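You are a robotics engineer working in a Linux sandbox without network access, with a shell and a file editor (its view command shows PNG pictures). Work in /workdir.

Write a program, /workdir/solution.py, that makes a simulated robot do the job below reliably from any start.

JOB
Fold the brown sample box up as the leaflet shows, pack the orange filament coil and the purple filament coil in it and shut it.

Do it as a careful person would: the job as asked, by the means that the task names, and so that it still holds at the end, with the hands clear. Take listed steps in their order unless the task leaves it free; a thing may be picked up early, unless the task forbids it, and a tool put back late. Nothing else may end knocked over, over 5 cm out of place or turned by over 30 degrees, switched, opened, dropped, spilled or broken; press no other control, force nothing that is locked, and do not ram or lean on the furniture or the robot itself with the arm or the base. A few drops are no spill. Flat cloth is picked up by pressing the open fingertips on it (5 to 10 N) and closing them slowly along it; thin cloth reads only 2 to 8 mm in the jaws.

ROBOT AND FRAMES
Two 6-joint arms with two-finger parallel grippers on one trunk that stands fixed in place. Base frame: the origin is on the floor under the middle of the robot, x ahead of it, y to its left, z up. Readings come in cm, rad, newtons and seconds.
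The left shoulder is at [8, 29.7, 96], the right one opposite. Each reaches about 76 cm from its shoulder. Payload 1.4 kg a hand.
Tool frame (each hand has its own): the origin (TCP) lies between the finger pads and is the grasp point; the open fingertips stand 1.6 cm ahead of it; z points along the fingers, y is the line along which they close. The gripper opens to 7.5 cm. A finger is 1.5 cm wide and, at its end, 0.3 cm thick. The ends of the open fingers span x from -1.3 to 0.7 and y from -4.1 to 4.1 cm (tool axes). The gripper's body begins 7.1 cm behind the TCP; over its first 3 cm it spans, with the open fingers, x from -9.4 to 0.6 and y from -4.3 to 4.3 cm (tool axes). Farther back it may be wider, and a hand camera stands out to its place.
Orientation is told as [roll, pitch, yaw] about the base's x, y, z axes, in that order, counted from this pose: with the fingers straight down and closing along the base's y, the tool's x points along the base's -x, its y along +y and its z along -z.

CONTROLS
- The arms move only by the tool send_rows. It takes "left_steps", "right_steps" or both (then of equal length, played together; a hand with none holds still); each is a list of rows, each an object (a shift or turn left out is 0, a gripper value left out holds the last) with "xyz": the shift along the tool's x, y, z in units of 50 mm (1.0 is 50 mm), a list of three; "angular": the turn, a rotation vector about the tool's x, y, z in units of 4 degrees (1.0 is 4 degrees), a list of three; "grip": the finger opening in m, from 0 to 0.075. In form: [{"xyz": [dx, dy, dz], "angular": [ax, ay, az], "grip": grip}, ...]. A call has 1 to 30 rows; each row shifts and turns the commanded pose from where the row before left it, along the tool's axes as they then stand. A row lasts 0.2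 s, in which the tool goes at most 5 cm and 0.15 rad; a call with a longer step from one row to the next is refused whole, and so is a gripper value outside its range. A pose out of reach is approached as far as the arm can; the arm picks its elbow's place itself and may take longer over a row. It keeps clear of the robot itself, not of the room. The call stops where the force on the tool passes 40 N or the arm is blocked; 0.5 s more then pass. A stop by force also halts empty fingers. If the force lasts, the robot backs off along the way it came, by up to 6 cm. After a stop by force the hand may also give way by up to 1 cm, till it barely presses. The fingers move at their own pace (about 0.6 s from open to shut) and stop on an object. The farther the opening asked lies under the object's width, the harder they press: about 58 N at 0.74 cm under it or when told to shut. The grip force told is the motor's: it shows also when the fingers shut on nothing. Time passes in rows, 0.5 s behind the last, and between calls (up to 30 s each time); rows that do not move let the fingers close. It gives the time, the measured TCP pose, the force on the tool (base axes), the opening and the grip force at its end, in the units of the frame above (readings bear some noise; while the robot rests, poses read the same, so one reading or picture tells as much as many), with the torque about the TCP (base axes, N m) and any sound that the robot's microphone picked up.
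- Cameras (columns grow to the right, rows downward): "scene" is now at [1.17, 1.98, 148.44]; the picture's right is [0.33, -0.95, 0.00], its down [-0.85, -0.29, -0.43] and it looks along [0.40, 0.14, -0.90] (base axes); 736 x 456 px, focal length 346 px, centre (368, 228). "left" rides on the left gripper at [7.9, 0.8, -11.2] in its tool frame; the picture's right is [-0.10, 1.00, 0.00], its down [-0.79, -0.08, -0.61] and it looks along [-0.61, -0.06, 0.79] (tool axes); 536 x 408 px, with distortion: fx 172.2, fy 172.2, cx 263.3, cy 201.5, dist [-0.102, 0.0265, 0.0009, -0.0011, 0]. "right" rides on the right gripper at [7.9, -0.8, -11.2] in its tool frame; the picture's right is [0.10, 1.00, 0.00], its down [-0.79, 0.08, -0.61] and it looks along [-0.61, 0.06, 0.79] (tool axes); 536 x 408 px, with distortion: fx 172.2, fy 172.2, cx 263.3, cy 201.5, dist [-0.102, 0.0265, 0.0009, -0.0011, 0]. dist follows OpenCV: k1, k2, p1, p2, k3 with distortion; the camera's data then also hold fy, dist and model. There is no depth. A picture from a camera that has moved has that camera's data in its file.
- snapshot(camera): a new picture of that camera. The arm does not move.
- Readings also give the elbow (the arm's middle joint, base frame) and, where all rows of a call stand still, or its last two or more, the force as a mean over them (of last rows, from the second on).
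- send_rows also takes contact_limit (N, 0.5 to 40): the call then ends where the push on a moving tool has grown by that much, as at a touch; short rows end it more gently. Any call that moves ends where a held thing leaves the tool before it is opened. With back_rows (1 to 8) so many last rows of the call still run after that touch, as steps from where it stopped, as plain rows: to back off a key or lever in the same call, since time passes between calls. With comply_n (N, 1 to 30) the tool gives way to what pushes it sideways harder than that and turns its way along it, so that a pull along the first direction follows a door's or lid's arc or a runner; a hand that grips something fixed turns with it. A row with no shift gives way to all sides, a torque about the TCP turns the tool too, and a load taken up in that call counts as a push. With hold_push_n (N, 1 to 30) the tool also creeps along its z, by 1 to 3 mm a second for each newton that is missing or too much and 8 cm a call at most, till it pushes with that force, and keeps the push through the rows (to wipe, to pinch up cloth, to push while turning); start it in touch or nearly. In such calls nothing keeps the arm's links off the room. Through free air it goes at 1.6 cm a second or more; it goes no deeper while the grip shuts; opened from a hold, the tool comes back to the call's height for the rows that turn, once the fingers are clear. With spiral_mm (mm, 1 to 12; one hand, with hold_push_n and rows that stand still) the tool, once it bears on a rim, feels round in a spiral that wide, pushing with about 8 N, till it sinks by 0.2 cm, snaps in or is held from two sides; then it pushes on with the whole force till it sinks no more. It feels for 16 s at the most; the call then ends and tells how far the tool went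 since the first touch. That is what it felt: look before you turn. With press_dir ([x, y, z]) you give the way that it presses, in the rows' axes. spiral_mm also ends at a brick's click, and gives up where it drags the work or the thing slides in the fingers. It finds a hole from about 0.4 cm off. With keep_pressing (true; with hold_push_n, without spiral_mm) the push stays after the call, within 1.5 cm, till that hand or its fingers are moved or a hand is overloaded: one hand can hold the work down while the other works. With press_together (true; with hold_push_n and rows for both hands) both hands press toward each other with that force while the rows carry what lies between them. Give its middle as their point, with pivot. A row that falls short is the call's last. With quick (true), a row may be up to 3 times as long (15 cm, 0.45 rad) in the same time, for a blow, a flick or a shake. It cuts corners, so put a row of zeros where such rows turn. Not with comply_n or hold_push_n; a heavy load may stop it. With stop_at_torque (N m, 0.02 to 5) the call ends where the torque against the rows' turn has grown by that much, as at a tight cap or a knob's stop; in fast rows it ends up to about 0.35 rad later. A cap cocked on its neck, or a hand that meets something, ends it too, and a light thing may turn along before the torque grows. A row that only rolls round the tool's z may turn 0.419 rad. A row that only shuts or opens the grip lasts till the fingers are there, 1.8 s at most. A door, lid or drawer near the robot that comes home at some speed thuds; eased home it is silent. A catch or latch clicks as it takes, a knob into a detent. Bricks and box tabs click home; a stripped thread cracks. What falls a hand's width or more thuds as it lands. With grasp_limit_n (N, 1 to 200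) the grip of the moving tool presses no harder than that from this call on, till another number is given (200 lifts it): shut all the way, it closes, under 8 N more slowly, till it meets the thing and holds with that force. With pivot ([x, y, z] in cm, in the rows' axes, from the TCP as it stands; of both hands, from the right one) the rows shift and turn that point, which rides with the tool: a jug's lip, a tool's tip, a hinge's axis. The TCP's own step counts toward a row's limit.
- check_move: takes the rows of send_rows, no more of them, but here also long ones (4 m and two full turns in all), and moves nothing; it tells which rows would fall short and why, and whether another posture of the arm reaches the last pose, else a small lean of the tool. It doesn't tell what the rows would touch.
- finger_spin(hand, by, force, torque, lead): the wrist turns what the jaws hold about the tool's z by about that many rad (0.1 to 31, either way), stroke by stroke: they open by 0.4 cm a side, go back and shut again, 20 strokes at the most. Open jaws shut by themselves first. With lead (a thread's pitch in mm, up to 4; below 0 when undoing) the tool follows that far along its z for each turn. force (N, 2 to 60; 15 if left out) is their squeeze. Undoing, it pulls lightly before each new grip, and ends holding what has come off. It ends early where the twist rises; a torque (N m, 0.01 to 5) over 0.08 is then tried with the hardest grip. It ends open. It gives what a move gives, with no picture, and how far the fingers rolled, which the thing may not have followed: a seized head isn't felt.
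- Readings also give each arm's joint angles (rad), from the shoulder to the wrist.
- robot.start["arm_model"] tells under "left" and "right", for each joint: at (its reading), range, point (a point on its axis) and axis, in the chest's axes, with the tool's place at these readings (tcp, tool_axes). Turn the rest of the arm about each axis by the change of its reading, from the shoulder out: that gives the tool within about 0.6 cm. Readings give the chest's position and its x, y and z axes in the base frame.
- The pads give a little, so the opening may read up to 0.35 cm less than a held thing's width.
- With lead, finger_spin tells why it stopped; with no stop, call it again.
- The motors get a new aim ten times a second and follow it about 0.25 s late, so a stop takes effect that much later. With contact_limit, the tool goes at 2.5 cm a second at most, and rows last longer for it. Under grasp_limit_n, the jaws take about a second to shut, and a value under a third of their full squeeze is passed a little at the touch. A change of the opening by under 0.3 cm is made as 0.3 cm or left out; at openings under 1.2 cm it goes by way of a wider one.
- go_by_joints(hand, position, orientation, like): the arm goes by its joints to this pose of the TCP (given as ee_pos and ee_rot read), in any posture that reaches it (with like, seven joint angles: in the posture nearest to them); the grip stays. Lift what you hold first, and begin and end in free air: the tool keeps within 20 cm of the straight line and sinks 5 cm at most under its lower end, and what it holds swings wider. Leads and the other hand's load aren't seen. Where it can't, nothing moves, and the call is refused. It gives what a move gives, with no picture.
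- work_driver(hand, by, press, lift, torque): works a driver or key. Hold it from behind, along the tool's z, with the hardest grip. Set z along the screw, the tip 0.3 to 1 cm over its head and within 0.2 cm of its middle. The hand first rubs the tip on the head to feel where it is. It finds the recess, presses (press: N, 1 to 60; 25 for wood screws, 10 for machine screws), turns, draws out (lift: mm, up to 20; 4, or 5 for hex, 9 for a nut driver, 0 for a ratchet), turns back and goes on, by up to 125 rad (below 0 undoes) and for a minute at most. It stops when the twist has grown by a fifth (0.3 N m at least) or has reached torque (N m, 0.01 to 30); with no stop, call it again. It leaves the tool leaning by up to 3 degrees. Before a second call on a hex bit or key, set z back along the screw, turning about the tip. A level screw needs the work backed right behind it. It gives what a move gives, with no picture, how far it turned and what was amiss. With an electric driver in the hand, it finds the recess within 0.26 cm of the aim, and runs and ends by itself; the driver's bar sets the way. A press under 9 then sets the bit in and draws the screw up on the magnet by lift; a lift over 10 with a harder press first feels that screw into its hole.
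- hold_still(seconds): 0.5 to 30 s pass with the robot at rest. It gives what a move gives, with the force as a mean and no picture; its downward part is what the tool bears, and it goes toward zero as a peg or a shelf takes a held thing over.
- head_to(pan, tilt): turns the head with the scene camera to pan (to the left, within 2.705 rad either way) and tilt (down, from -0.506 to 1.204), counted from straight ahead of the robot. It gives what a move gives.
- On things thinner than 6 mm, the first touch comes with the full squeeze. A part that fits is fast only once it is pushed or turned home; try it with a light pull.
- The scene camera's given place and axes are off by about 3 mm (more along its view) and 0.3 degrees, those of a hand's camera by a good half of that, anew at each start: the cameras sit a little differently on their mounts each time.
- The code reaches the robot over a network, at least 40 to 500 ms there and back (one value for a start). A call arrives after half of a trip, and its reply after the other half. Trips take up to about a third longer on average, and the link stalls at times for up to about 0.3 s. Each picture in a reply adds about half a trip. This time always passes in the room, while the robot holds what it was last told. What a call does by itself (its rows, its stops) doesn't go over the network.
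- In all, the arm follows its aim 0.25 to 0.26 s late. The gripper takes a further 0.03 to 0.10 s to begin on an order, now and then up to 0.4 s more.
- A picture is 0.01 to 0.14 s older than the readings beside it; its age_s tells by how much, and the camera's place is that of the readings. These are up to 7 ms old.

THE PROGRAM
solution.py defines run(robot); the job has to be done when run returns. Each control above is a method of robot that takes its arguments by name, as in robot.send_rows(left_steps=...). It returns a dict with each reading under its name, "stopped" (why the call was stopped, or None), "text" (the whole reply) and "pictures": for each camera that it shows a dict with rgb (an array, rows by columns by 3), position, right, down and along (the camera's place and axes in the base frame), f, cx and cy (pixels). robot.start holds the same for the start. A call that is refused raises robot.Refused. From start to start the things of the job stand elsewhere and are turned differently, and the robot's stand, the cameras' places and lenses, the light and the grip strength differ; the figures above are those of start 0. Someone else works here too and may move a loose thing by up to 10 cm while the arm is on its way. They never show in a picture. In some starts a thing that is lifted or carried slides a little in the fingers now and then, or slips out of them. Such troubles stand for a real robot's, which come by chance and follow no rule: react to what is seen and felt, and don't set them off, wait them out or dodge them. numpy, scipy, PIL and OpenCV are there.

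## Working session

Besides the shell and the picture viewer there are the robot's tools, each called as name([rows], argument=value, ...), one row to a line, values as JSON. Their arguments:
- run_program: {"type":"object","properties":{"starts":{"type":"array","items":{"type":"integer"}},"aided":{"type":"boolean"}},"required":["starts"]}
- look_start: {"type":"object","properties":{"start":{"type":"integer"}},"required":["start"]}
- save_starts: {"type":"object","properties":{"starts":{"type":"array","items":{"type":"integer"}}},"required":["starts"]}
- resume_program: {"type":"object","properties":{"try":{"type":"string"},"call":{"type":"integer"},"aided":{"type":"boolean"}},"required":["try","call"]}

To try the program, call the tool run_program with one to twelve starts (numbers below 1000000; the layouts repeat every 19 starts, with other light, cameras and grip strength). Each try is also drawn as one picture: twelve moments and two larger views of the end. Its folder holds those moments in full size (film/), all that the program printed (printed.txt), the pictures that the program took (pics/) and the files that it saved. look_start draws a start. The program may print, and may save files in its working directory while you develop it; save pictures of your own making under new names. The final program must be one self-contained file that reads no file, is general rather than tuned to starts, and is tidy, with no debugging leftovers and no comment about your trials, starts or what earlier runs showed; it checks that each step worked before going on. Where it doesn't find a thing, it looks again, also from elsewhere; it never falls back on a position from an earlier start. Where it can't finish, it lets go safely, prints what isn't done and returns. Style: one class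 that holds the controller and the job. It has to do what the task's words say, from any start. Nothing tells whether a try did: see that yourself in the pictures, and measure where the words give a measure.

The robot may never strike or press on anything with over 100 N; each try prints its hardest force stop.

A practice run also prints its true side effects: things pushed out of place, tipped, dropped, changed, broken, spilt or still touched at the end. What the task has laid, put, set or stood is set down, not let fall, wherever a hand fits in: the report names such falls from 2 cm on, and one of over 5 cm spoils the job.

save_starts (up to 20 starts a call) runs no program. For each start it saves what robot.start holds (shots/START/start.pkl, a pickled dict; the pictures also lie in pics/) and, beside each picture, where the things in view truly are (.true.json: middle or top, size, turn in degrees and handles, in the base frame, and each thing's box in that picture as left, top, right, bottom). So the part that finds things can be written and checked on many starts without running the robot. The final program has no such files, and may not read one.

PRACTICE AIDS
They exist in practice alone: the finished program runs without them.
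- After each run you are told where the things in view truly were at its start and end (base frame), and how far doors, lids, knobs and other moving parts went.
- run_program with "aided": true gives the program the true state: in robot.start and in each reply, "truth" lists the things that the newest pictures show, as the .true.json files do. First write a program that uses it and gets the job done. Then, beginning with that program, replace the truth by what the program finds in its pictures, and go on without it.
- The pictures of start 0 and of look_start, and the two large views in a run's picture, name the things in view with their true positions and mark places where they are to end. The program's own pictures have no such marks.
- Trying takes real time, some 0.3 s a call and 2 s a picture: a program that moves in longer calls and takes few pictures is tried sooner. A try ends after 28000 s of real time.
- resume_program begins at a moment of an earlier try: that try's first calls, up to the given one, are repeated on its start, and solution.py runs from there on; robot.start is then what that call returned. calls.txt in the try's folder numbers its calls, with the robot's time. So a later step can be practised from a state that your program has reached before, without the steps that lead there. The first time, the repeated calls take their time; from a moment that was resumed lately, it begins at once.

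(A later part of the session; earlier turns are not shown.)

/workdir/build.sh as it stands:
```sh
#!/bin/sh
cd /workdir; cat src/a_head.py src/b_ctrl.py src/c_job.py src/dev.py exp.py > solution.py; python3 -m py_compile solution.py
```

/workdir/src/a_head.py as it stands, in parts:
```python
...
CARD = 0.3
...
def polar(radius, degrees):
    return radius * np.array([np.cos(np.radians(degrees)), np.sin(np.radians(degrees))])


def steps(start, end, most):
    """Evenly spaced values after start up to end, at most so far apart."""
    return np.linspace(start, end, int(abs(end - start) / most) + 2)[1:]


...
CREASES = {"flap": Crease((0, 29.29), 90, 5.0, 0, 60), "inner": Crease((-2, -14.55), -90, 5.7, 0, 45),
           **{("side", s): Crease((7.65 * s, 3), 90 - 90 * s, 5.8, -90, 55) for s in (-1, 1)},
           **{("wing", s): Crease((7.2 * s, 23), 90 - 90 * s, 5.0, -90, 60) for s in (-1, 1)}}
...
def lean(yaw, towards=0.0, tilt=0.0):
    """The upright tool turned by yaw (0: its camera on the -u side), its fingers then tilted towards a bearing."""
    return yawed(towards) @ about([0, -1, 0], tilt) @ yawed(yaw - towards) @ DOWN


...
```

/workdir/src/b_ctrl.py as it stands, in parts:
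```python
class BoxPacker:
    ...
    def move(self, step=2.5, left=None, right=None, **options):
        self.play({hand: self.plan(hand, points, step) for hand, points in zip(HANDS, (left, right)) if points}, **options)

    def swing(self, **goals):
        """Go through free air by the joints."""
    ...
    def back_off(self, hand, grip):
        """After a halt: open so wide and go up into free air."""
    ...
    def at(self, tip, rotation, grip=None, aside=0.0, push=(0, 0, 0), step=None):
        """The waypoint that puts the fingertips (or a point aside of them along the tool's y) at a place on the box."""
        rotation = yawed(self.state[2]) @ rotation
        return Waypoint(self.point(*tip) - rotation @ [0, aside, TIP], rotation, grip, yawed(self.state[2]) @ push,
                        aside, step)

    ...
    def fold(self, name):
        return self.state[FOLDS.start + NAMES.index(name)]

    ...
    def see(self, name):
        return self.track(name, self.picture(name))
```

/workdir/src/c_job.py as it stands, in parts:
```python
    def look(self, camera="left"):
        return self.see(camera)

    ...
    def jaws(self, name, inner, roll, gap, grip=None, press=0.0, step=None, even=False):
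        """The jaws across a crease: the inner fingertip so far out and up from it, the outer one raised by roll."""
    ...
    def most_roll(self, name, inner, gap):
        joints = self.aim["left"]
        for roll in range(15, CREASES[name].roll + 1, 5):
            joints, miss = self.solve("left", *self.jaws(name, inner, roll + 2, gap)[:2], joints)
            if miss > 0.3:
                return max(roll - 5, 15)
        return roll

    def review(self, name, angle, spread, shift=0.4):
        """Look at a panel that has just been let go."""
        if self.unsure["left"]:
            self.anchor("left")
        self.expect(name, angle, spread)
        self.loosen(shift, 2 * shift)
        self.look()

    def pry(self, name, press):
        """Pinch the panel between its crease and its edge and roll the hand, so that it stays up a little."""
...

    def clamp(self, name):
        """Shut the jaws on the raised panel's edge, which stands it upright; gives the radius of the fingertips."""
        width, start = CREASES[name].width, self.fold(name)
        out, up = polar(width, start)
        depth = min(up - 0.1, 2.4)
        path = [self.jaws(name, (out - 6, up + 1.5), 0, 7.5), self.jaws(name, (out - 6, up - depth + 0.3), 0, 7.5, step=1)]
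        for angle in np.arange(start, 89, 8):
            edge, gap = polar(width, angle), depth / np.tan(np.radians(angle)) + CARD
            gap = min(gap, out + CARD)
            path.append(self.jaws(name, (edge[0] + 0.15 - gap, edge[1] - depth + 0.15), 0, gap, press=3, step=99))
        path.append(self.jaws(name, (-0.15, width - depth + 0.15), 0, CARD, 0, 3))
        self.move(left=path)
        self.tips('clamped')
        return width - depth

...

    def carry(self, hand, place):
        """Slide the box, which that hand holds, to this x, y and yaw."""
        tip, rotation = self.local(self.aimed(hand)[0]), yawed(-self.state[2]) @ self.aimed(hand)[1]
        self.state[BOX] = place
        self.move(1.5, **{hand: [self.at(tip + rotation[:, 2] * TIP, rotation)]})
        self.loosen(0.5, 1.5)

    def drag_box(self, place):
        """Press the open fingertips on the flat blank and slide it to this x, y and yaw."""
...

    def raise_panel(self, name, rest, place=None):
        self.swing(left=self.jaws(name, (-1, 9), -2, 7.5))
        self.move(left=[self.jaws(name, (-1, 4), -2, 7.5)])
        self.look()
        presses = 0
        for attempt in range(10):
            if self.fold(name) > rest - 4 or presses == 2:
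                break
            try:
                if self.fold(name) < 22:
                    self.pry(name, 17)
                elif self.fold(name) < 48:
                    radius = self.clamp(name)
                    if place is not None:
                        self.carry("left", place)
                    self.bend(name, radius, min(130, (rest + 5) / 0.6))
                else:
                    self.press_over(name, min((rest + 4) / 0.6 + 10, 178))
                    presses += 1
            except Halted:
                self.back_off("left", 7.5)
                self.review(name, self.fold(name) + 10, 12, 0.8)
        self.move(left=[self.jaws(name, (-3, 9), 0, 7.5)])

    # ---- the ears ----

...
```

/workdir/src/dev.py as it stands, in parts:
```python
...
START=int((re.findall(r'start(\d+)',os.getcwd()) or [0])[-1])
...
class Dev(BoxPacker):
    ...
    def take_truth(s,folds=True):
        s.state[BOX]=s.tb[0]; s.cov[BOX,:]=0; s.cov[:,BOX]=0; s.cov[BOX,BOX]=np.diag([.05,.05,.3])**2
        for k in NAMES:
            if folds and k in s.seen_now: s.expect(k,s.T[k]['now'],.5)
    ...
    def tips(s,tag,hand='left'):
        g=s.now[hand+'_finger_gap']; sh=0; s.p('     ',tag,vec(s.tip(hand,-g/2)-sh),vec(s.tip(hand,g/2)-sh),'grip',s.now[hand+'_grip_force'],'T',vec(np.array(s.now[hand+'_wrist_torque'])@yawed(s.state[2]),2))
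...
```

run_program(starts=[12,31,50], aided=true)

```text
start 12: the program ran to its end; ended at 356 s after 152 calls; force stops 1, the hardest at 40 N; side effects: none; picture: runs/033_start12/film.png
truly, at the start (base frame, cm): brown sample box middle [36.4, 14.1, 74.2], turned -5.0 degrees; orange filament coil middle [32.3, -21.4, 74.8], turned 78.0 degrees; brown sample box inside top [36.4, 14.3, 74.3], turned -5.0 degrees; purple filament coil middle [61.8, -16.3, 74.8], turned -154.0 degrees; brown sample box left side middle [25.9, 15.0, 74.2], turned to -0.0 degrees (shut 90.0, open 0.0); brown sample box left front ear middle [25.0, 4.3, 74.2], turned to 0.0 degrees (shut 90.0, open 0.0); brown sample box front wall middle [35.5, 3.1, 74.2], turned to 0.0 degrees (shut 90.0, open 0.0); brown sample box wall top middle [35.2, -0.1, 74.2], turned to -0.0 degrees (shut 90.0, open 0.0); brown sample box inner wall middle [35.0, -3.3, 74.2], turned to -0.0 degrees (shut 90.0, open 0.0); brown sample box left back ear middle [26.8, 25.7, 74.2], turned to -0.0 degrees (shut 90.0, open 0.0); brown sample box back wall middle [37.3, 25.2, 74.2], turned to -0.1 degrees (shut 90.0, open 0.0); brown sample box right side middle [46.9, 13.3, 74.2], turned to -0.0 degrees (shut 90.0, open 0.0); brown sample box right front ear middle [46.0, 2.5, 74.2], turned to 0.0 degrees (shut 90.0, open 0.0); brown sample box right back ear middle [47.8, 24.0, 74.2], turned to -0.0 degrees (shut 90.0, open 0.0); brown sample box lid middle [38.2, 35.7, 74.2], turned to 0.0 degrees (shut 90.0, open 0.0); brown sample box left lid wing middle [28.8, 36.8, 74.2], turned to -0.0 degrees (shut 90.0, open 0.0)
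truly, at the end (base frame, cm): brown sample box middle [40.7, 10.7, 74.1], turned -6.0 degrees; orange filament coil middle [32.3, -21.4, 74.8], turned 78.0 degrees; brown sample box inside top [40.7, 10.9, 74.3], turned -6.0 degrees; purple filament coil middle [61.8, -16.3, 74.8], turned -154.0 degrees; brown sample box inner wall middle [39.7, 1.5, 81.4], turned to 23.6 degrees (shut 90.0, open 0.0); brown sample box wall top middle [39.4, -0.7, 79.1], turned to 59.7 degrees (shut 90.0, open 0.0); brown sample box right back ear middle [46.7, 18.4, 77.4], turned to 81.8 degrees (shut 90.0, open 0.0); brown sample box front wall middle [39.6, 0.9, 76.5], turned to 52.8 degrees (shut 90.0, open 0.0); brown sample box right front ear middle [44.9, 2.0, 77.4], turned to 81.6 degrees (shut 90.0, open 0.0); brown sample box left front ear middle [34.7, 3.1, 77.4], turned to 81.6 degrees (shut 90.0, open 0.0); brown sample box left back ear middle [36.5, 19.7, 77.4], turned to 77.7 degrees (shut 90.0, open 0.0); brown sample box right side middle [48.7, 9.9, 77.0], turned to 82.2 degrees (shut 90.0, open 0.0); brown sample box back wall middle [41.9, 21.8, 74.2], turned to 0.1 degrees (shut 90.0, open 0.0); brown sample box left side middle [32.7, 11.6, 77.0], turned to 82.3 degrees (shut 90.0, open 0.0); brown sample box lid middle [43.1, 32.2, 74.2], turned to -0.1 degrees (shut 90.0, open 0.0); brown sample box right lid wing middle [52.5, 31.5, 74.2], turned to 0.5 degrees (shut 90.0, open 0.0)
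truly, parts that move: brown sample box left side turns from 90 (shut) to 0 (open) degrees: -0 at the start, -0 to 143.2 on the way, 82.3 at the end; brown sample box left front ear turns from 90 (shut) to 0 (open) degrees: 0 at the start, -15.4 to 145.9 on the way, 81.6 at the end; brown sample box front wall turns from 90 (shut) to 0 (open) degrees: 0 at the start, -0.2 to 93 on the way, 52.8 at the end; brown sample box wall top turns from 90 (shut) to 0 (open) degrees: -0 at the start, -0.5 to 106.4 on the way, 59.7 at the end; brown sample box inner wall turns from 90 (shut) to 0 (open) degrees: -0 at the start, -0 to 76.8 on the way, 23.6 at the end; brown sample box left back ear turns from 90 (shut) to 0 (open) degrees: -0 at the start, -15.3 to 146.5 on the way, 77.7 at the end; brown sample box back wall turns from 90 (shut) to 0 (open) degrees: -0.1 at the start, -1.2 to 0.2 on the way, 0.1 at the end; brown sample box right side turns from 90 (shut) to 0 (open) degrees: -0 at the start, -0 to 141 on the way, 82.2 at the end

start 31: the program ran to its end; ended at 405 s after 162 calls; force stops 0; side effects: none; picture: runs/033_start31/film.png
truly, at the start (base frame, cm): brown sample box middle [36.4, 14.1, 74.2], turned -5.0 degrees; orange filament coil middle [32.3, -21.4, 74.8], turned 78.0 degrees; brown sample box inside top [36.4, 14.3, 74.3], turned -5.0 degrees; purple filament coil middle [61.8, -16.3, 74.8], turned -154.0 degrees; brown sample box left side middle [25.9, 15.0, 74.2], turned to -0.0 degrees (shut 90.0, open 0.0); brown sample box left front ear middle [25.0, 4.3, 74.2], turned to 0.0 degrees (shut 90.0, open 0.0); brown sample box front wall middle [35.5, 3.1, 74.2], turned to 0.0 degrees (shut 90.0, open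 0.0); brown sample box left back ear middle [26.8, 25.7, 74.2], turned to -0.0 degrees (shut 90.0, open 0.0); brown sample box back wall middle [37.3, 25.2, 74.2], turned to -0.1 degrees (shut 90.0, open 0.0); brown sample box wall top middle [35.2, -0.1, 74.2], turned to -0.0 degrees (shut 90.0, open 0.0); brown sample box right side middle [46.9, 13.3, 74.2], turned to -0.0 degrees (shut 90.0, open 0.0); brown sample box inner wall middle [35.0, -3.3, 74.2], turned to -0.0 degrees (shut 90.0, open 0.0); brown sample box right front ear middle [46.0, 2.5, 74.2], turned to 0.0 degrees (shut 90.0, open 0.0); brown sample box right back ear middle [47.8, 24.0, 74.2], turned to -0.0 degrees (shut 90.0, open 0.0); brown sample box lid middle [38.2, 35.7, 74.2], turned to 0.0 degrees (shut 90.0, open 0.0); brown sample box left lid wing middle [28.8, 36.8, 74.2], turned to -0.0 degrees (shut 90.0, open 0.0)
truly, at the end (base frame, cm): brown sample box middle [38.9, 9.5, 74.1], turned 0.0 degrees; orange filament coil middle [32.3, -21.4, 74.8], turned 78.0 degrees; brown sample box inside top [38.9, 9.7, 74.3], turned 0.0 degrees; purple filament coil middle [61.8, -16.3, 74.8], turned -154.0 degrees; brown sample box inner wall middle [38.9, 0.1, 81.2], turned to 52.8 degrees (shut 90.0, open 0.0); brown sample box wall top middle [38.9, -2.2, 79.1], turned to 37.6 degrees (shut 90.0, open 0.0); brown sample box left front ear middle [33.7, 1.3, 77.4], turned to 82.1 degrees (shut 90.0, open 0.0); brown sample box front wall middle [38.9, -0.4, 76.5], turned to 52.0 degrees (shut 90.0, open 0.0); brown sample box right front ear middle [44.0, 1.3, 77.4], turned to 82.7 degrees (shut 90.0, open 0.0); brown sample box right back ear middle [44.0, 17.7, 77.4], turned to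 82.3 degrees (shut 90.0, open 0.0); brown sample box left back ear middle [33.7, 17.9, 77.4], turned to 78.7 degrees (shut 90.0, open 0.0); brown sample box right side middle [46.9, 9.5, 77.0], turned to 82.9 degrees (shut 90.0, open 0.0); brown sample box back wall middle [38.9, 20.6, 74.2], turned to 0.0 degrees (shut 90.0, open 0.0); brown sample box left side middle [30.8, 9.5, 77.0], turned to 82.1 degrees (shut 90.0, open 0.0); brown sample box lid middle [38.9, 31.1, 74.2], turned to -0.0 degrees (shut 90.0, open 0.0); brown sample box right lid wing middle [48.3, 31.5, 74.2], turned to 0.2 degrees (shut 90.0, open 0.0)
truly, parts that move: brown sample box left side turns from 90 (shut) to 0 (open) degrees: -0 at the start, -0 to 141.8 on the way, 82.1 at the end; brown sample box left front ear turns from 90 (shut) to 0 (open) degrees: 0 at the start, -15.3 to 146.3 on the way, 82.1 at the end; brown sample box front wall turns from 90 (shut) to 0 (open) degrees: 0 at the start, -0.3 to 92.1 on the way, 52 at the end; brown sample box left back ear turns from 90 (shut) to 0 (open) degrees: -0 at the start, -14.5 to 146 on the way, 78.7 at the end; brown sample box back wall turns from 90 (shut) to 0 (open) degrees: -0.1 at the start, -0.4 to 0.5 on the way, 0 at the end; brown sample box wall top turns from 90 (shut) to 0 (open) degrees: -0 at the start, -0.6 to 112.5 on the way, 37.6 at the end; brown sample box right side turns from 90 (shut) to 0 (open) degrees: -0 at the start, -0 to 140.4 on the way, 82.9 at the end; brown sample box inner wall turns from 90 (shut) to 0 (open) degrees: -0 at the start, -0 to 96.7 on the way, 52.8 at the end

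start 50: the program ran to its end; ended at 389 s after 163 calls; force stops 0; side effects: none; picture: runs/033_start50/film.png
truly, at the start (base frame, cm): brown sample box middle [36.4, 14.1, 74.2], turned -5.0 degrees; orange filament coil middle [32.3, -21.4, 74.8], turned 78.0 degrees; brown sample box inside top [36.4, 14.3, 74.3], turned -5.0 degrees; purple filament coil middle [61.8, -16.3, 74.8], turned -154.0 degrees; brown sample box lid flap middle [39.1, 45.7, 74.1], turned to -0.0 degrees (shut 90.0, open 0.0); brown sample box left lid wing middle [28.8, 36.8, 74.2], turned to -0.0 degrees (shut 90.0, open 0.0); brown sample box inner wall middle [35.0, -3.3, 74.2], turned to -0.0 degrees (shut 90.0, open 0.0); brown sample box lid middle [38.2, 35.7, 74.2], turned to 0.0 degrees (shut 90.0, open 0.0); brown sample box wall top middle [35.2, -0.1, 74.2], turned to -0.0 degrees (shut 90.0, open 0.0); brown sample box right lid wing middle [47.7, 35.2, 74.2], turned to -0.0 degrees (shut 90.0, open 0.0); brown sample box front wall middle [35.5, 3.1, 74.2], turned to 0.0 degrees (shut 90.0, open 0.0); brown sample box right front ear middle [46.0, 2.5, 74.2], turned to 0.0 degrees (shut 90.0, open 0.0); brown sample box left front ear middle [25.0, 4.3, 74.2], turned to 0.0 degrees (shut 90.0, open 0.0); brown sample box back wall middle [37.3, 25.2, 74.2], turned to -0.1 degrees (shut 90.0, open 0.0); brown sample box left back ear middle [26.8, 25.7, 74.2], turned to -0.0 degrees (shut 90.0, open 0.0); third computer middle [16.5, 81.0, 82.6], turned 150.0 degrees
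truly, at the end (base frame, cm): brown sample box middle [38.6, 9.4, 74.1], turned 1.0 degrees; orange filament coil middle [32.3, -21.4, 74.8], turned 78.0 degrees; brown sample box inside top [38.6, 9.6, 74.3], turned 1.0 degrees; purple filament coil middle [61.8, -16.3, 74.8], turned -154.0 degrees; brown sample box inner wall middle [38.8, 0.3, 80.4], turned to 72.9 degrees (shut 90.0, open 0.0); brown sample box wall top middle [38.8, -2.4, 79.0], turned to 34.0 degrees (shut 90.0, open 0.0); brown sample box front wall middle [38.8, -0.6, 76.4], turned to 51.4 degrees (shut 90.0, open 0.0); brown sample box left front ear middle [33.6, 1.1, 77.4], turned to 81.4 degrees (shut 90.0, open 0.0); brown sample box right front ear middle [43.9, 1.4, 77.4], turned to 83.1 degrees (shut 90.0, open 0.0); brown sample box right back ear middle [43.6, 17.8, 77.4], turned to 81.4 degrees (shut 90.0, open 0.0); brown sample box left back ear middle [33.2, 17.9, 77.4], turned to 75.8 degrees (shut 90.0, open 0.0); brown sample box right side middle [46.6, 9.6, 77.0], turned to 82.0 degrees (shut 90.0, open 0.0); brown sample box back wall middle [38.3, 20.5, 74.2], turned to 0.1 degrees (shut 90.0, open 0.0); brown sample box left side middle [30.5, 9.3, 77.0], turned to 82.2 degrees (shut 90.0, open 0.0); brown sample box lid middle [38.1, 31.0, 74.2], turned to -0.1 degrees (shut 90.0, open 0.0); brown sample box right lid wing middle [47.5, 31.6, 74.2], turned to 0.3 degrees (shut 90.0, open 0.0)
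truly, parts that move: brown sample box lid flap turns from 90 (shut) to 0 (open) degrees: -0 at the start, -0 to -0 on the way, 0 at the end; brown sample box left lid wing turns from 90 (shut) to 0 (open) degrees: -0 at the start, -0 to 0.2 on the way, 0.2 at the end; brown sample box inner wall turns from 90 (shut) to 0 (open) degrees: -0 at the start, -0 to 119.2 on the way, 72.9 at the end; brown sample box lid turns from 90 (shut) to 0 (open) degrees: 0 at the start, -0.2 to 0.5 on the way, -0.1 at the end; brown sample box wall top turns from 90 (shut) to 0 (open) degrees: -0 at the start, -5.1 to 69.9 on the way, 34 at the end; brown sample box right lid wing turns from 90 (shut) to 0 (open) degrees: -0 at the start, -0 to 0.3 on the way, 0.3 at the end; brown sample box front wall turns from 90 (shut) to 0 (open) degrees: 0 at the start, -2.4 to 91.5 on the way, 51.4 at the end; brown sample box right front ear turns from 90 (shut) to 0 (open) degrees: 0 at the start, -8.9 to 149 on the way, 83.1 at the end
```

```bash
cd /workdir; python3 tr.py 033_start12 134 160; echo; python3 tr.py 033_start31 34 52 t;python3 tr.py 033_start31 140 170; echo; python3 tr.py 033_start50 28 52
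```

```text
#135 R(-1.0,-13.0,11.4) d(0,0,-0.1) F(0,0,-2) g4.5 top=47 inner=32 front=25
#136 see r 0.64 err(0.0,0.0,0.1) top:53/47 Sf:82/75 EfF:67/77
#137 R(0,-20.0,8.9) d(0.1,-0.3,-0.7) F(5,1,-2) g0.3
#138 R(0,-16.9,1.4) d(-0.3,0,-0.1) F(-3,-2,2) g0.3
#139 R(0,-7.3,6.7) d(-0.2,-0.4,-0.7) F(0,-5,-4) g5.0 top=51 inner=37 Sn=79 EnF=87 EfF=95 front=76
#140 R(0,-7.1,5.8) d(-0.3,-0.1,-0.3) F(-1,-3,-1) g3.6 top=47 EnF=97 EfF=106 front=86
#141 R(0,-7.0,5.1) d(-0.3,-0.1,0) F(-5,-3,9) g3.6 EnF=102 Sf=78 EfF=111 front=89
#142 R(0,-7.0,4.4) d(-0.4,0.1,0.3) F(-3,-1,14) g3.7 inner=40 EnF=109 EfF=118 front=93
#143 R(0,-7.1,3.6) d(-0.4,0.2,1.1) F(-3,-4,19) g3.5 top=41 inner=47
#144 R(0,-7.2,3.2) d(-0.4,0.4,1.8) F(-3,-4,20) g3.0 top=36 inner=55 Sf=81
f (-0.4,-8.2,4.4) (-0.4,-5.5,5.7) grip 17.9 T (0.52,0,0.08)
#145 R(0,-7.4,3.0) d(-0.3,0.6,2.3) F(-3,-5,20) g2.6 inner=58 Sn=82 EnF=113
f (-0.3,-8.0,4.9) (-0.3,-5.5,5.8) grip 20.1 T (0.39,0.01,0.16)
#146 R(0,-7.6,2.8) d(-0.3,0.8,2.7) F(-3,-6,21) g2.0 top=45 inner=46 EnF=116
f (-0.3,-7.8,5.3) (-0.3,-5.8,5.7) grip 16.1 T (0.33,-0.01,0.19)
#147 R(0,-7.8,2.7) d(-0.3,1.0,3.0) F(-4,-5,21) g1.2 top=58 inner=32 Sf=84
f (-0.2,-7.5,5.7) (-0.2,-6.3,5.7) grip 0.7 T (0.19,-0.01,0.11)
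#148 R(0,-7.9,2.4) d(-0.1,0.9,2.9) F(0,0,29) g0.0 top=78 inner=6 Sn=85 EnF=120 EfF=122
0.0 39.2 inner=3
#150 R(0,-7.5,2.3) d(-0.2,-0.6,3.7) F(-6,-10,5) g3.0 top=72 inner=15
#151 R(0,-7.5,9.0) d(0.1,0.3,1.2) F(-3,-5,-2) g3.0 top=60 inner=24 Sn=82 EnF=82 EfF=82 front=53
#152 L(1.0,4.0,10.0) d(0.5,0,0) F(0,0,-2) g0.0

#34 L(-2.0,-14.2,0.3) d(0.5,0.3,0) F(1,-2,18) g0.5 top=38 box(38.2,16.3,-0.4)
#35 L(-2.0,-13.9,0.5) d(0.2,0.6,-0.3) F(-2,3,23) g0.4 top=101 inner=50
#37 L(-2.0,-14.5,8.0) d(0.1,-0.2,-0.5) F(1,0,-2) g5.0 top=54
#38 see l 0.76 err(-0.2,-0.2,-0.4) top:62/54 inner:40/49
#39 L(-2.0,-14.2,0.3) d(0.4,0.4,-0.1) F(-1,-1,18) g0.5 top=72 inner=22 box(38.4,16.9,-0.4)
#40 L(-2.0,-13.9,0.5) d(0.2,0.5,-0.3) F(-2,4,23) g0.3 top=112 inner=38
#42 L(-2.0,-14.5,8.0) d(0.2,-0.3,-0.2) F(1,-1,-2) g5.0 top=64 inner=43
#43 see l 0.76 err(-0.2,-0.1,-0.3)
#44 L(-10.4,3.0,8.9) d(0.3,0,0) F(3,-3,-0) g7.5
#45 L(-6.7,3.0,4.0) d(0,0.2,0) F(0,-1,1) g7.5
#46 see l 0.70 err(0.0,0.0,0.0)
#47 L(-6.5,3.0,0.3) d(0.1,0.1,0.1) F(0,-2,7) g7.5
#48 L(-7.3,3.0,0.3) d(0.4,-0.1,-0.5) F(-7,0,19) g5.2 Sn=49
#49 L(-6.7,3.0,5.5) d(-0.3,-0.1,0) F(4,-2,-1) g7.5 Sn=19
#50 see l 0.66 err(0.0,-0.2,0.2)
#51 L(-6.3,3.0,0.3) d(0.1,0.1,0) F(-1,0,7) g7.5
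#52 L(-7.3,3.0,0.3) d(0.6,-0.2,-0.5) F(-6,0,21) g4.9 Sn=71 box(38.9,17.0,-0.4)
#140 see l 0.77 err(0.0,0.0,0.1)
#141 L(1.0,2.5,0.3) d(-0.3,0.5,-0.3) F(0,1,23) g0.0
#142 R(-1.0,-14.1,4.3) d(0.2,0.1,-0.1) F(-2,-1,3) g0.2
clamped (-0.8,-14.2,4.2) (-0.8,-13.9,4.1) grip 50.9 T (0.05,-0.08,0.08)
#143 R(-1.0,-10.1,9.0) d(0,-0.1,0) F(-7,-9,-6) g0.2 top=33 inner=20 Sf=78 EfF=79 front=55
#145 R(-1.0,-13.1,11.4) d(-0.1,-0.1,-0.2) F(0,1,-2) g4.5 top=51 inner=36 front=25
#146 see r 0.62 err(0.0,0.0,0.0) Sf:83/78 EfF:73/79
#147 R(0,-20.0,8.9) d(0.1,-0.3,-0.6) F(3,1,0) g0.2
#148 R(0,-16.9,1.4) d(-0.6,-0.1,-0.2) F(-2,-1,2) g0.2
#149 R(0,-7.3,6.7) d(-0.6,-0.3,-0.8) F(-1,-4,-4) g5.0 inner=41 EnF=89 EfF=95 front=78
#150 R(0,-7.1,5.8) d(-0.5,-0.2,-0.5) F(-1,-3,-1) g3.6 top=48 EnF=98 EfF=104 front=86
#151 R(0,-7.0,5.1) d(-0.5,0,-0.2) F(-4,-3,9) g3.6 EnF=105 Sf=81 EfF=111 front=90
#152 R(0,-7.0,4.4) d(-0.6,0.1,0.2) F(-3,-2,14) g3.5 top=42 inner=50
#153 R(0,-7.1,3.6) d(-0.5,0,1.0) F(-4,-2,18) g3.4
#154 R(0,-7.2,3.2) d(-0.5,0.3,1.7) F(-4,-4,20) g2.9 top=37 inner=59
f (-0.5,-8.2,4.3) (-0.5,-5.6,5.6) grip 17.0 T (0.48,-0.06,0.24)
#155 R(0,-7.4,3.0) d(-0.6,0.5,2.1) F(-4,-4,20) g2.7 top=32 inner=67 Sf=84
f (-0.5,-8.1,4.7) (-0.6,-5.6,5.6) grip 22.6 T (0.52,-0.08,0.16)
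#156 R(0,-7.6,2.8) d(-0.5,0.6,2.6) F(-4,-5,21) g2.1 top=12 inner=92 EnF=101 EfF=108
f (-0.5,-8.1,5.2) (-0.5,-6.0,5.6) grip 26.2 T (0.27,-0.02,0.18)
#157 R(0,-7.8,2.7) d(-0.5,0.9,2.8) F(-5,-5,21) g2.0 inner=95
f (-0.5,-7.9,5.4) (-0.5,-5.9,5.5) grip 37.1 T (0.77,-0.15,0.15)
#158 R(0,-7.9,2.4) d(-0.5,0.8,2.8) F(1,0,29) g2.0 top=16 inner=92
2.01 17.5 EfF=105
#160 R(0,-7.5,2.3) d(-0.4,0.3,3.4) F(-6,-7,6) g3.0 top=40 inner=71 EnF=89 EfF=89 front=84
#161 R(0,-7.5,9.0) d(-0.7,0.1,-0.1) F(-1,0,-2) g3.0 inner=53 EnF=82 EfF=83 front=52
#162 L(1.0,4.0,10.0) d(0.3,-0.1,0) F(-1,-2,-2) g0.0

#28 see l 0.68 err(-0.2,-0.3,-0.3) inner:22/17
#29 L(-2.0,-14.0,0.3) d(0.9,-2.4,1.1) F(0,-5,19) g3.0 inner=36 box(38.8,18.1,0.7)
#30 L(-2.0,-13.9,0.5) d(0.3,0.2,2.1) F(-5,8,35) g2.9 inner=92
rolled (-1.7,-14.5,3.8) (-1.7,-12.9,1.4) grip 25.9 T (0.51,-0.50,0.06)
#32 L(-2.0,-15.5,8.0) d(0.1,-0.2,-0.3) F(0,-1,-2) g5.0 inner=76 box(39.5,14.8,-0.4)
#33 see l 0.70 err(-0.3,-0.1,-0.2) top:34/0 inner:43/76
#34 L(-2.0,-14.2,0.3) d(0.5,-0.1,-0.2) F(0,0,16) g0.5 top=10 inner=84 box(39.6,15.2,-0.2)
#35 L(-2.0,-13.9,0.5) d(0.4,0.3,-0.3) F(1,1,21) g0.4 top=64 inner=87
#37 L(-2.0,-14.5,8.0) d(0.1,-0.2,-0.3) F(0,0,-2) g5.0 top=32 inner=75 box(39.6,15.7,0)
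#38 see l 0.67 err(-0.2,-0.4,-0.3) top:62/32 inner:43/75
#39 L(-2.0,-14.2,0.3) d(0.7,0.2,-0.1) F(0,-2,15) g0.6 top=42 inner=53 box(39.8,16.1,-0.5)
#40 L(-2.0,-13.9,0.5) d(0.5,0.5,-0.3) F(0,1,23) g0.5 top=70 inner=82
#42 L(-2.0,-14.5,8.0) d(0.1,-0.1,-0.5) F(0,1,-3) g5.0 top=34 inner=72 box(39.8,16.6,-0.5)
#43 see l 0.72 err(-0.2,-0.3,-0.1) top:62/34 inner:43/72
#44 L(-10.4,3.0,8.9) d(0.1,-0.2,0) F(3,-3,-1) g7.5
#45 L(-6.7,3.0,4.0) d(-0.1,0,-0.3) F(1,-1,2) g7.5
#46 see l 0.61 err(0.0,0.0,-0.1)
#47 L(-6.5,3.0,0.3) d(0.2,-0.1,0) F(0,-1,7) g7.5
TEXT stopped in row 22 (left hand): the held thing left the tool; CMD=MEAS
#49 L(-7.3,3.0,0.3) d(0.5,-0.4,-0.3) F(-7,-1,20) g5.0 Sn=44 box(40.4,16.6,-0.4)
#50 L(-6.7,3.0,5.5) d(-0.4,0,-0.4) F(3,-1,-1) g7.5 Sn=19 box(39.9,16.8,-0.5)
#52 see l 0.65 err(-0.1,-0.2,-0.4)
```

```bash
cd /workdir && cp src/c_job.py c_job_033.py && cp exp.py exp_033.py && python3 - <<'EOF'
s=open('src/c_job.py').read()
a=s.index("    def clamp(self"); b=s.index("    def carry(")
s=s[:a]+'''    def clamp(self, name, depth):
        """Shut the jaws so deep on the raised panel's edge, which stands it upright."""
        width, start = CREASES[name].width, min(self.fold(name), 85)
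        out, up = polar(width, start)
        path = [self.jaws(name, (out - 5, up + 1.5), 0, 7.5), self.jaws(name, (out - 5, max(up - depth, CARD)), 0, 7.5, step=1)]
        for angle in np.arange(start, 89, 8):
            edge, gap = polar(width, angle), depth / np.tan(np.radians(angle)) + CARD
            path.append(self.jaws(name, (edge[0] + 0.15 - gap, max(edge[1] - depth + 0.15, CARD)), 0, gap, press=2, step=99))
        path += [self.jaws(name, (-0.15, width - depth + 0.15), 0, CARD, 0, 2)] * 2
        self.move(left=path)
        self.tips('clamped')

    def lay_over(self, name, angle, depth, press):
        """Roll the clamped panel over as far as the wrist can follow, then let it turn in the jaws and press it down."""
        radius = CREASES[name].width - depth
        most = min(self.most_roll(name, polar(radius, 135), CARD), 45)

        def holding(angle, press, loose=0.0):
            roll = np.clip(angle - 90, 0, most)
            gap = CARD + depth * np.sin(np.radians(max(angle - 90 - roll, 0))) + loose
            outer = polar(radius, angle) + polar(CARD / 2, angle - 90) + [0, CARD / 2]
            return self.jaws(name, outer - polar(gap, roll), roll, gap, gap if gap > CARD else 0, press, 99)

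        self.move(left=[holding(a, np.interp(a, [90, 120, 150], [2, 5, press])) for a in steps(90, 130, 5)], sliding=True)
        self.move(left=[holding(a, np.interp(a, [90, 120, 150], [2, 5, press])) for a in steps(130, 150, 4)], sliding=True)
        self.move(left=[holding(a, np.interp(a, [90, 120, 150], [2, 5, press])) for a in steps(150, angle, 4)], sliding=True)
        self.tips('laid')
        self.now = self.robot.hold_still(seconds=2)
        rest = 0.6 * angle - 8
        out, up = polar(CREASES[name].width, rest)
        self.move(left=[holding(a, np.interp(a, [130, angle], [2, 0.6 * press]), 1) for a in steps(angle, 110, 7)]
                  + [self.jaws(name, (out - 3, up - 1.5), 0, 6, step=1), self.jaws(name, (out - 3, up + 1.5), 0, 6)], sliding=True)
        self.review(name, rest, 4, 0.7)

'''+s[b:]
a=s.index("    def raise_panel("); b=s.index("    # ---- the ears")
s=s[:a]+'''    def raise_panel(self, name, rest, depth=1.6, press=20):
        self.swing(left=self.jaws(name, (-1, 9), -2, 7.5))
        self.move(left=[self.jaws(name, (-1, 4), -2, 7.5)])
        self.look()
        presses = 0
        for attempt in range(10):
            if self.fold(name) > rest - 3 or presses == 2:
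                break
            try:
                if self.fold(name) < 22 or rest < 45:
                    self.pry(name, 17)
                else:
                    self.clamp(name, depth)
                    self.lay_over(name, min(rest / 0.6 + 18, 178), depth, press)
                    presses += 1
            except Halted:
                self.back_off("left", 7.5)
                self.review(name, self.fold(name) + 10, 12, 0.8)
        self.move(left=[self.jaws(name, (-3, 9), 0, 7.5)])

'''+s[b:]
open('src/c_job.py','w').write(s)
EOF
cat > exp.py <<'EOF'
def calib(d):
    for k in range(2):
        d.swing(left=d.at((-3,12+3*k,10-4*k),lean(-10-40*k,-30,15+20*k),0)); d.see('left')
def experiment(d):
    depth,press={12:(1.2,20),31:(1.6,20),50:(2.0,20)}[START]
    d.use_truth=True
    d.take_truth(); d.swing(right=d.at((-8,-45,22),lean(0),0)); calib(d)
    d.drag_box(np.array([38.,16,0]))
    d.raise_panel(('side',-1),90,depth,press)
    d.raise_panel(('side',1),90,depth,press)
EOF
./build.sh
```

```text
(no output)
```

run_program(starts=[12,31,50], aided=true)

```text
start 12: the program ran to its end; ended at 163 s after 74 calls; force stops 1, the hardest at 40 N; side effects: none; picture: runs/034_start12/film.png
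truly, at the start (base frame, cm): brown sample box middle [36.4, 14.1, 74.2], turned -5.0 degrees; orange filament coil middle [32.3, -21.4, 74.8], turned 78.0 degrees; brown sample box inside top [36.4, 14.3, 74.3], turned -5.0 degrees; purple filament coil middle [61.8, -16.3, 74.8], turned -154.0 degrees; brown sample box left side middle [25.9, 15.0, 74.2], turned to -0.0 degrees (shut 90.0, open 0.0); brown sample box left front ear middle [25.0, 4.3, 74.2], turned to 0.0 degrees (shut 90.0, open 0.0); brown sample box front wall middle [35.5, 3.1, 74.2], turned to 0.0 degrees (shut 90.0, open 0.0); brown sample box wall top middle [35.2, -0.1, 74.2], turned to -0.0 degrees (shut 90.0, open 0.0); brown sample box inner wall middle [35.0, -3.3, 74.2], turned to -0.0 degrees (shut 90.0, open 0.0); brown sample box left back ear middle [26.8, 25.7, 74.2], turned to -0.0 degrees (shut 90.0, open 0.0); brown sample box back wall middle [37.3, 25.2, 74.2], turned to -0.1 degrees (shut 90.0, open 0.0); brown sample box right side middle [46.9, 13.3, 74.2], turned to -0.0 degrees (shut 90.0, open 0.0); brown sample box right front ear middle [46.0, 2.5, 74.2], turned to 0.0 degrees (shut 90.0, open 0.0); brown sample box right back ear middle [47.8, 24.0, 74.2], turned to -0.0 degrees (shut 90.0, open 0.0); brown sample box lid middle [38.2, 35.7, 74.2], turned to 0.0 degrees (shut 90.0, open 0.0); brown sample box left lid wing middle [28.8, 36.8, 74.2], turned to -0.0 degrees (shut 90.0, open 0.0)
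truly, at the end (base frame, cm): brown sample box middle [30.6, 17.0, 74.1], turned -3.0 degrees; orange filament coil middle [32.3, -21.4, 74.8], turned 78.0 degrees; brown sample box inside top [30.6, 17.1, 74.3], turned -3.0 degrees; purple filament coil middle [61.8, -16.3, 74.8], turned -154.0 degrees; brown sample box right side middle [38.5, 16.6, 77.1], turned to 86.4 degrees (shut 90.0, open 0.0); brown sample box right back ear middle [39.8, 27.2, 77.0], turned to -15.7 degrees (shut 90.0, open 0.0); brown sample box back wall middle [31.2, 28.0, 74.1], turned to -0.0 degrees (shut 90.0, open 0.0); brown sample box right front ear middle [38.7, 5.9, 77.0], turned to -15.4 degrees (shut 90.0, open 0.0); brown sample box left side middle [22.8, 17.4, 77.1], turned to 85.6 degrees (shut 90.0, open 0.0); brown sample box front wall middle [30.1, 5.9, 74.2], turned to 0.1 degrees (shut 90.0, open 0.0); brown sample box left back ear middle [22.5, 28.1, 77.0], turned to -16.3 degrees (shut 90.0, open 0.0); brown sample box right lid wing middle [41.2, 38.4, 74.2], turned to 0.2 degrees (shut 90.0, open 0.0); brown sample box wall top middle [29.9, 2.7, 74.2], turned to -0.0 degrees (shut 90.0, open 0.0); brown sample box lid middle [31.8, 38.6, 74.1], turned to -0.0 degrees (shut 90.0, open 0.0); brown sample box left front ear middle [21.4, 6.8, 77.0], turned to -15.9 degrees (shut 90.0, open 0.0); brown sample box inner wall middle [29.7, -0.5, 74.2], turned to -0.1 degrees (shut 90.0, open 0.0)
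truly, parts that move: brown sample box left side turns from 90 (shut) to 0 (open) degrees: -0 at the start, -0 to 151.2 on the way, 85.6 at the end; brown sample box left front ear turns from 90 (shut) to 0 (open) degrees: 0 at the start, -36.2 to 0.2 on the way, -15.9 at the end; brown sample box front wall turns from 90 (shut) to 0 (open) degrees: 0 at the start, 0 to 0.9 on the way, 0.1 at the end; brown sample box wall top turns from 90 (shut) to 0 (open) degrees: -0 at the start, -0.1 to -0 on the way, -0 at the end; brown sample box inner wall turns from 90 (shut) to 0 (open) degrees: -0 at the start, -0.1 to -0 on the way, -0.1 at the end; brown sample box left back ear turns from 90 (shut) to 0 (open) degrees: -0 at the start, -36.5 to 0.2 on the way, -16.3 at the end; brown sample box back wall turns from 90 (shut) to 0 (open) degrees: -0.1 at the start, -0.1 to 0.4 on the way, -0 at the end; brown sample box right side turns from 90 (shut) to 0 (open) degrees: -0 at the start, -0 to 150.5 on the way, 86.4 at the end

start 31: the program ran to its end; ended at 230 s after 101 calls; force stops 0; side effects: none; picture: runs/034_start31/film.png
truly, at the start (base frame, cm): brown sample box middle [36.4, 14.1, 74.2], turned -5.0 degrees; orange filament coil middle [32.3, -21.4, 74.8], turned 78.0 degrees; brown sample box inside top [36.4, 14.3, 74.3], turned -5.0 degrees; purple filament coil middle [61.8, -16.3, 74.8], turned -154.0 degrees; brown sample box left side middle [25.9, 15.0, 74.2], turned to -0.0 degrees (shut 90.0, open 0.0); brown sample box left front ear middle [25.0, 4.3, 74.2], turned to 0.0 degrees (shut 90.0, open 0.0); brown sample box front wall middle [35.5, 3.1, 74.2], turned to 0.0 degrees (shut 90.0, open 0.0);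 brown sample box left back ear middle [26.8, 25.7, 74.2], turned to -0.0 degrees (shut 90.0, open 0.0); brown sample box back wall middle [37.3, 25.2, 74.2], turned to -0.1 degrees (shut 90.0, open 0.0); brown sample box wall top middle [35.2, -0.1, 74.2], turned to -0.0 degrees (shut 90.0, open 0.0); brown sample box right side middle [46.9, 13.3, 74.2], turned to -0.0 degrees (shut 90.0, open 0.0); brown sample box inner wall middle [35.0, -3.3, 74.2], turned to -0.0 degrees (shut 90.0, open 0.0); brown sample box right front ear middle [46.0, 2.5, 74.2], turned to 0.0 degrees (shut 90.0, open 0.0); brown sample box right back ear middle [47.8, 24.0, 74.2], turned to -0.0 degrees (shut 90.0, open 0.0); brown sample box lid middle [38.2, 35.7, 74.2], turned to 0.0 degrees (shut 90.0, open 0.0); brown sample box left lid wing middle [28.8, 36.8, 74.2], turned to -0.0 degrees (shut 90.0, open 0.0)
truly, at the end (base frame, cm): brown sample box middle [26.0, 18.8, 74.2], turned -4.0 degrees; orange filament coil middle [32.3, -21.4, 74.8], turned 78.0 degrees; brown sample box inside top [26.0, 19.0, 74.3], turned -4.0 degrees; purple filament coil middle [61.8, -16.3, 74.8], turned -154.0 degrees; brown sample box right side middle [33.9, 18.2, 77.1], turned to 84.7 degrees (shut 90.0, open 0.0); brown sample box right back ear middle [34.8, 28.9, 77.0], turned to -3.1 degrees (shut 90.0, open 0.0); brown sample box back wall middle [26.8, 29.9, 74.2], turned to -0.0 degrees (shut 90.0, open 0.0); brown sample box right front ear middle [33.2, 7.5, 77.0], turned to -2.8 degrees (shut 90.0, open 0.0); brown sample box left side middle [17.0, 19.5, 76.7], turned to 62.0 degrees (shut 90.0, open 0.0); brown sample box front wall middle [25.1, 7.8, 74.2], turned to 0.1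 degrees (shut 90.0, open 0.0); brown sample box left back ear middle [17.8, 30.3, 76.7], turned to 0.3 degrees (shut 90.0, open 0.0); brown sample box right lid wing middle [37.1, 40.0, 74.2], turned to 0.5 degrees (shut 90.0, open 0.0); brown sample box wall top middle [24.9, 4.6, 74.2], turned to 0.0 degrees (shut 90.0, open 0.0); brown sample box lid middle [27.6, 40.4, 74.1], turned to 0.0 degrees (shut 90.0, open 0.0); brown sample box left front ear middle [16.1, 8.8, 76.7], turned to -0.1 degrees (shut 90.0, open 0.0); brown sample box inner wall middle [24.6, 1.4, 74.2], turned to -0.0 degrees (shut 90.0, open 0.0)
truly, parts that move: brown sample box left side turns from 90 (shut) to 0 (open) degrees: -0 at the start, -0 to 115.6 on the way, 62 at the end; brown sample box left front ear turns from 90 (shut) to 0 (open) degrees: 0 at the start, -0.1 to 0 on the way, -0.1 at the end; brown sample box front wall turns from 90 (shut) to 0 (open) degrees: 0 at the start, -0.1 to 0.7 on the way, 0.1 at the end; brown sample box left back ear turns from 90 (shut) to 0 (open) degrees: -0 at the start, -0 to 0.5 on the way, 0.3 at the end; brown sample box back wall turns from 90 (shut) to 0 (open) degrees: -0.1 at the start, -0.3 to 0.3 on the way, -0 at the end; brown sample box wall top turns from 90 (shut) to 0 (open) degrees: -0 at the start, -0.1 to 0.2 on the way, 0 at the end; brown sample box right side turns from 90 (shut) to 0 (open) degrees: -0 at the start, -0 to 143.7 on the way, 84.7 at the end; brown sample box inner wall turns from 90 (shut) to 0 (open) degrees: -0 at the start, -0.1 to 0.1 on the way, -0 at the end

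start 50: the program ran to its end; ended at 203 s after 97 calls; force stops 1, the hardest at 40 N; side effects: sample box left front ear is still touched; picture: runs/034_start50/film.png
truly, at the start (base frame, cm): brown sample box middle [36.4, 14.1, 74.2], turned -5.0 degrees; orange filament coil middle [32.3, -21.4, 74.8], turned 78.0 degrees; brown sample box inside top [36.4, 14.3, 74.3], turned -5.0 degrees; purple filament coil middle [61.8, -16.3, 74.8], turned -154.0 degrees; brown sample box lid flap middle [39.1, 45.7, 74.1], turned to -0.0 degrees (shut 90.0, open 0.0); brown sample box left lid wing middle [28.8, 36.8, 74.2], turned to -0.0 degrees (shut 90.0, open 0.0); brown sample box inner wall middle [35.0, -3.3, 74.2], turned to -0.0 degrees (shut 90.0, open 0.0); brown sample box lid middle [38.2, 35.7, 74.2], turned to 0.0 degrees (shut 90.0, open 0.0); brown sample box wall top middle [35.2, -0.1, 74.2], turned to -0.0 degrees (shut 90.0, open 0.0); brown sample box right lid wing middle [47.7, 35.2, 74.2], turned to -0.0 degrees (shut 90.0, open 0.0); brown sample box front wall middle [35.5, 3.1, 74.2], turned to 0.0 degrees (shut 90.0, open 0.0); brown sample box right front ear middle [46.0, 2.5, 74.2], turned to 0.0 degrees (shut 90.0, open 0.0); brown sample box left front ear middle [25.0, 4.3, 74.2], turned to 0.0 degrees (shut 90.0, open 0.0); brown sample box back wall middle [37.3, 25.2, 74.2], turned to -0.1 degrees (shut 90.0, open 0.0); brown sample box left back ear middle [26.8, 25.7, 74.2], turned to -0.0 degrees (shut 90.0, open 0.0); third computer middle [16.5, 81.0, 82.6], turned 150.0 degrees
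truly, at the end (base frame, cm): brown sample box middle [24.8, 18.2, 74.2], turned -1.0 degrees; orange filament coil middle [32.3, -21.4, 74.8], turned 78.0 degrees; brown sample box inside top [24.8, 18.3, 74.3], turned -1.0 degrees; purple filament coil middle [61.8, -16.3, 74.8], turned -154.0 degrees; brown sample box right side middle [32.7, 18.0, 77.1], turned to 84.6 degrees (shut 90.0, open 0.0); brown sample box right back ear middle [33.2, 28.7, 77.0], turned to -4.4 degrees (shut 90.0, open 0.0); brown sample box back wall middle [25.1, 29.2, 74.2], turned to -0.0 degrees (shut 90.0, open 0.0); brown sample box right front ear middle [32.7, 7.2, 77.0], turned to -4.4 degrees (shut 90.0, open 0.0); brown sample box left side middle [17.2, 18.4, 77.1], turned to 90.6 degrees (shut 90.0, open 0.0); brown sample box front wall middle [24.5, 7.1, 74.2], turned to 0.1 degrees (shut 90.0, open 0.0); brown sample box left back ear middle [16.5, 29.0, 77.1], turned to -18.5 degrees (shut 90.0, open 0.0); brown sample box right lid wing middle [34.8, 39.9, 74.2], turned to 0.2 degrees (shut 90.0, open 0.0); brown sample box wall top middle [24.4, 3.8, 74.2], turned to -0.0 degrees (shut 90.0, open 0.0); brown sample box lid middle [25.4, 39.8, 74.1], turned to 0.0 degrees (shut 90.0, open 0.0); brown sample box left front ear middle [16.4, 7.7, 77.1], turned to -10.3 degrees (shut 90.0, open 0.0); brown sample box inner wall middle [24.4, 0.7, 74.2], turned to -0.1 degrees (shut 90.0, open 0.0)
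truly, parts that move: brown sample box lid flap turns from 90 (shut) to 0 (open) degrees: -0 at the start, -0 to -0 on the way, -0 at the end; brown sample box left lid wing turns from 90 (shut) to 0 (open) degrees: -0 at the start, -0 to -0 on the way, 0 at the end; brown sample box inner wall turns from 90 (shut) to 0 (open) degrees: -0 at the start, -0.2 to -0 on the way, -0.1 at the end; brown sample box lid turns from 90 (shut) to 0 (open) degrees: 0 at the start, -0.3 to 0.1 on the way, 0 at the end; brown sample box wall top turns from 90 (shut) to 0 (open) degrees: -0 at the start, -0.1 to -0 on the way, -0 at the end; brown sample box right lid wing turns from 90 (shut) to 0 (open) degrees: -0 at the start, -0 to 0.3 on the way, 0.2 at the end; brown sample box front wall turns from 90 (shut) to 0 (open) degrees: 0 at the start, 0 to 0.7 on the way, 0.1 at the end; brown sample box right front ear turns from 90 (shut) to 0 (open) degrees: 0 at the start, -17.7 to 0.4 on the way, -4.4 at the end
```

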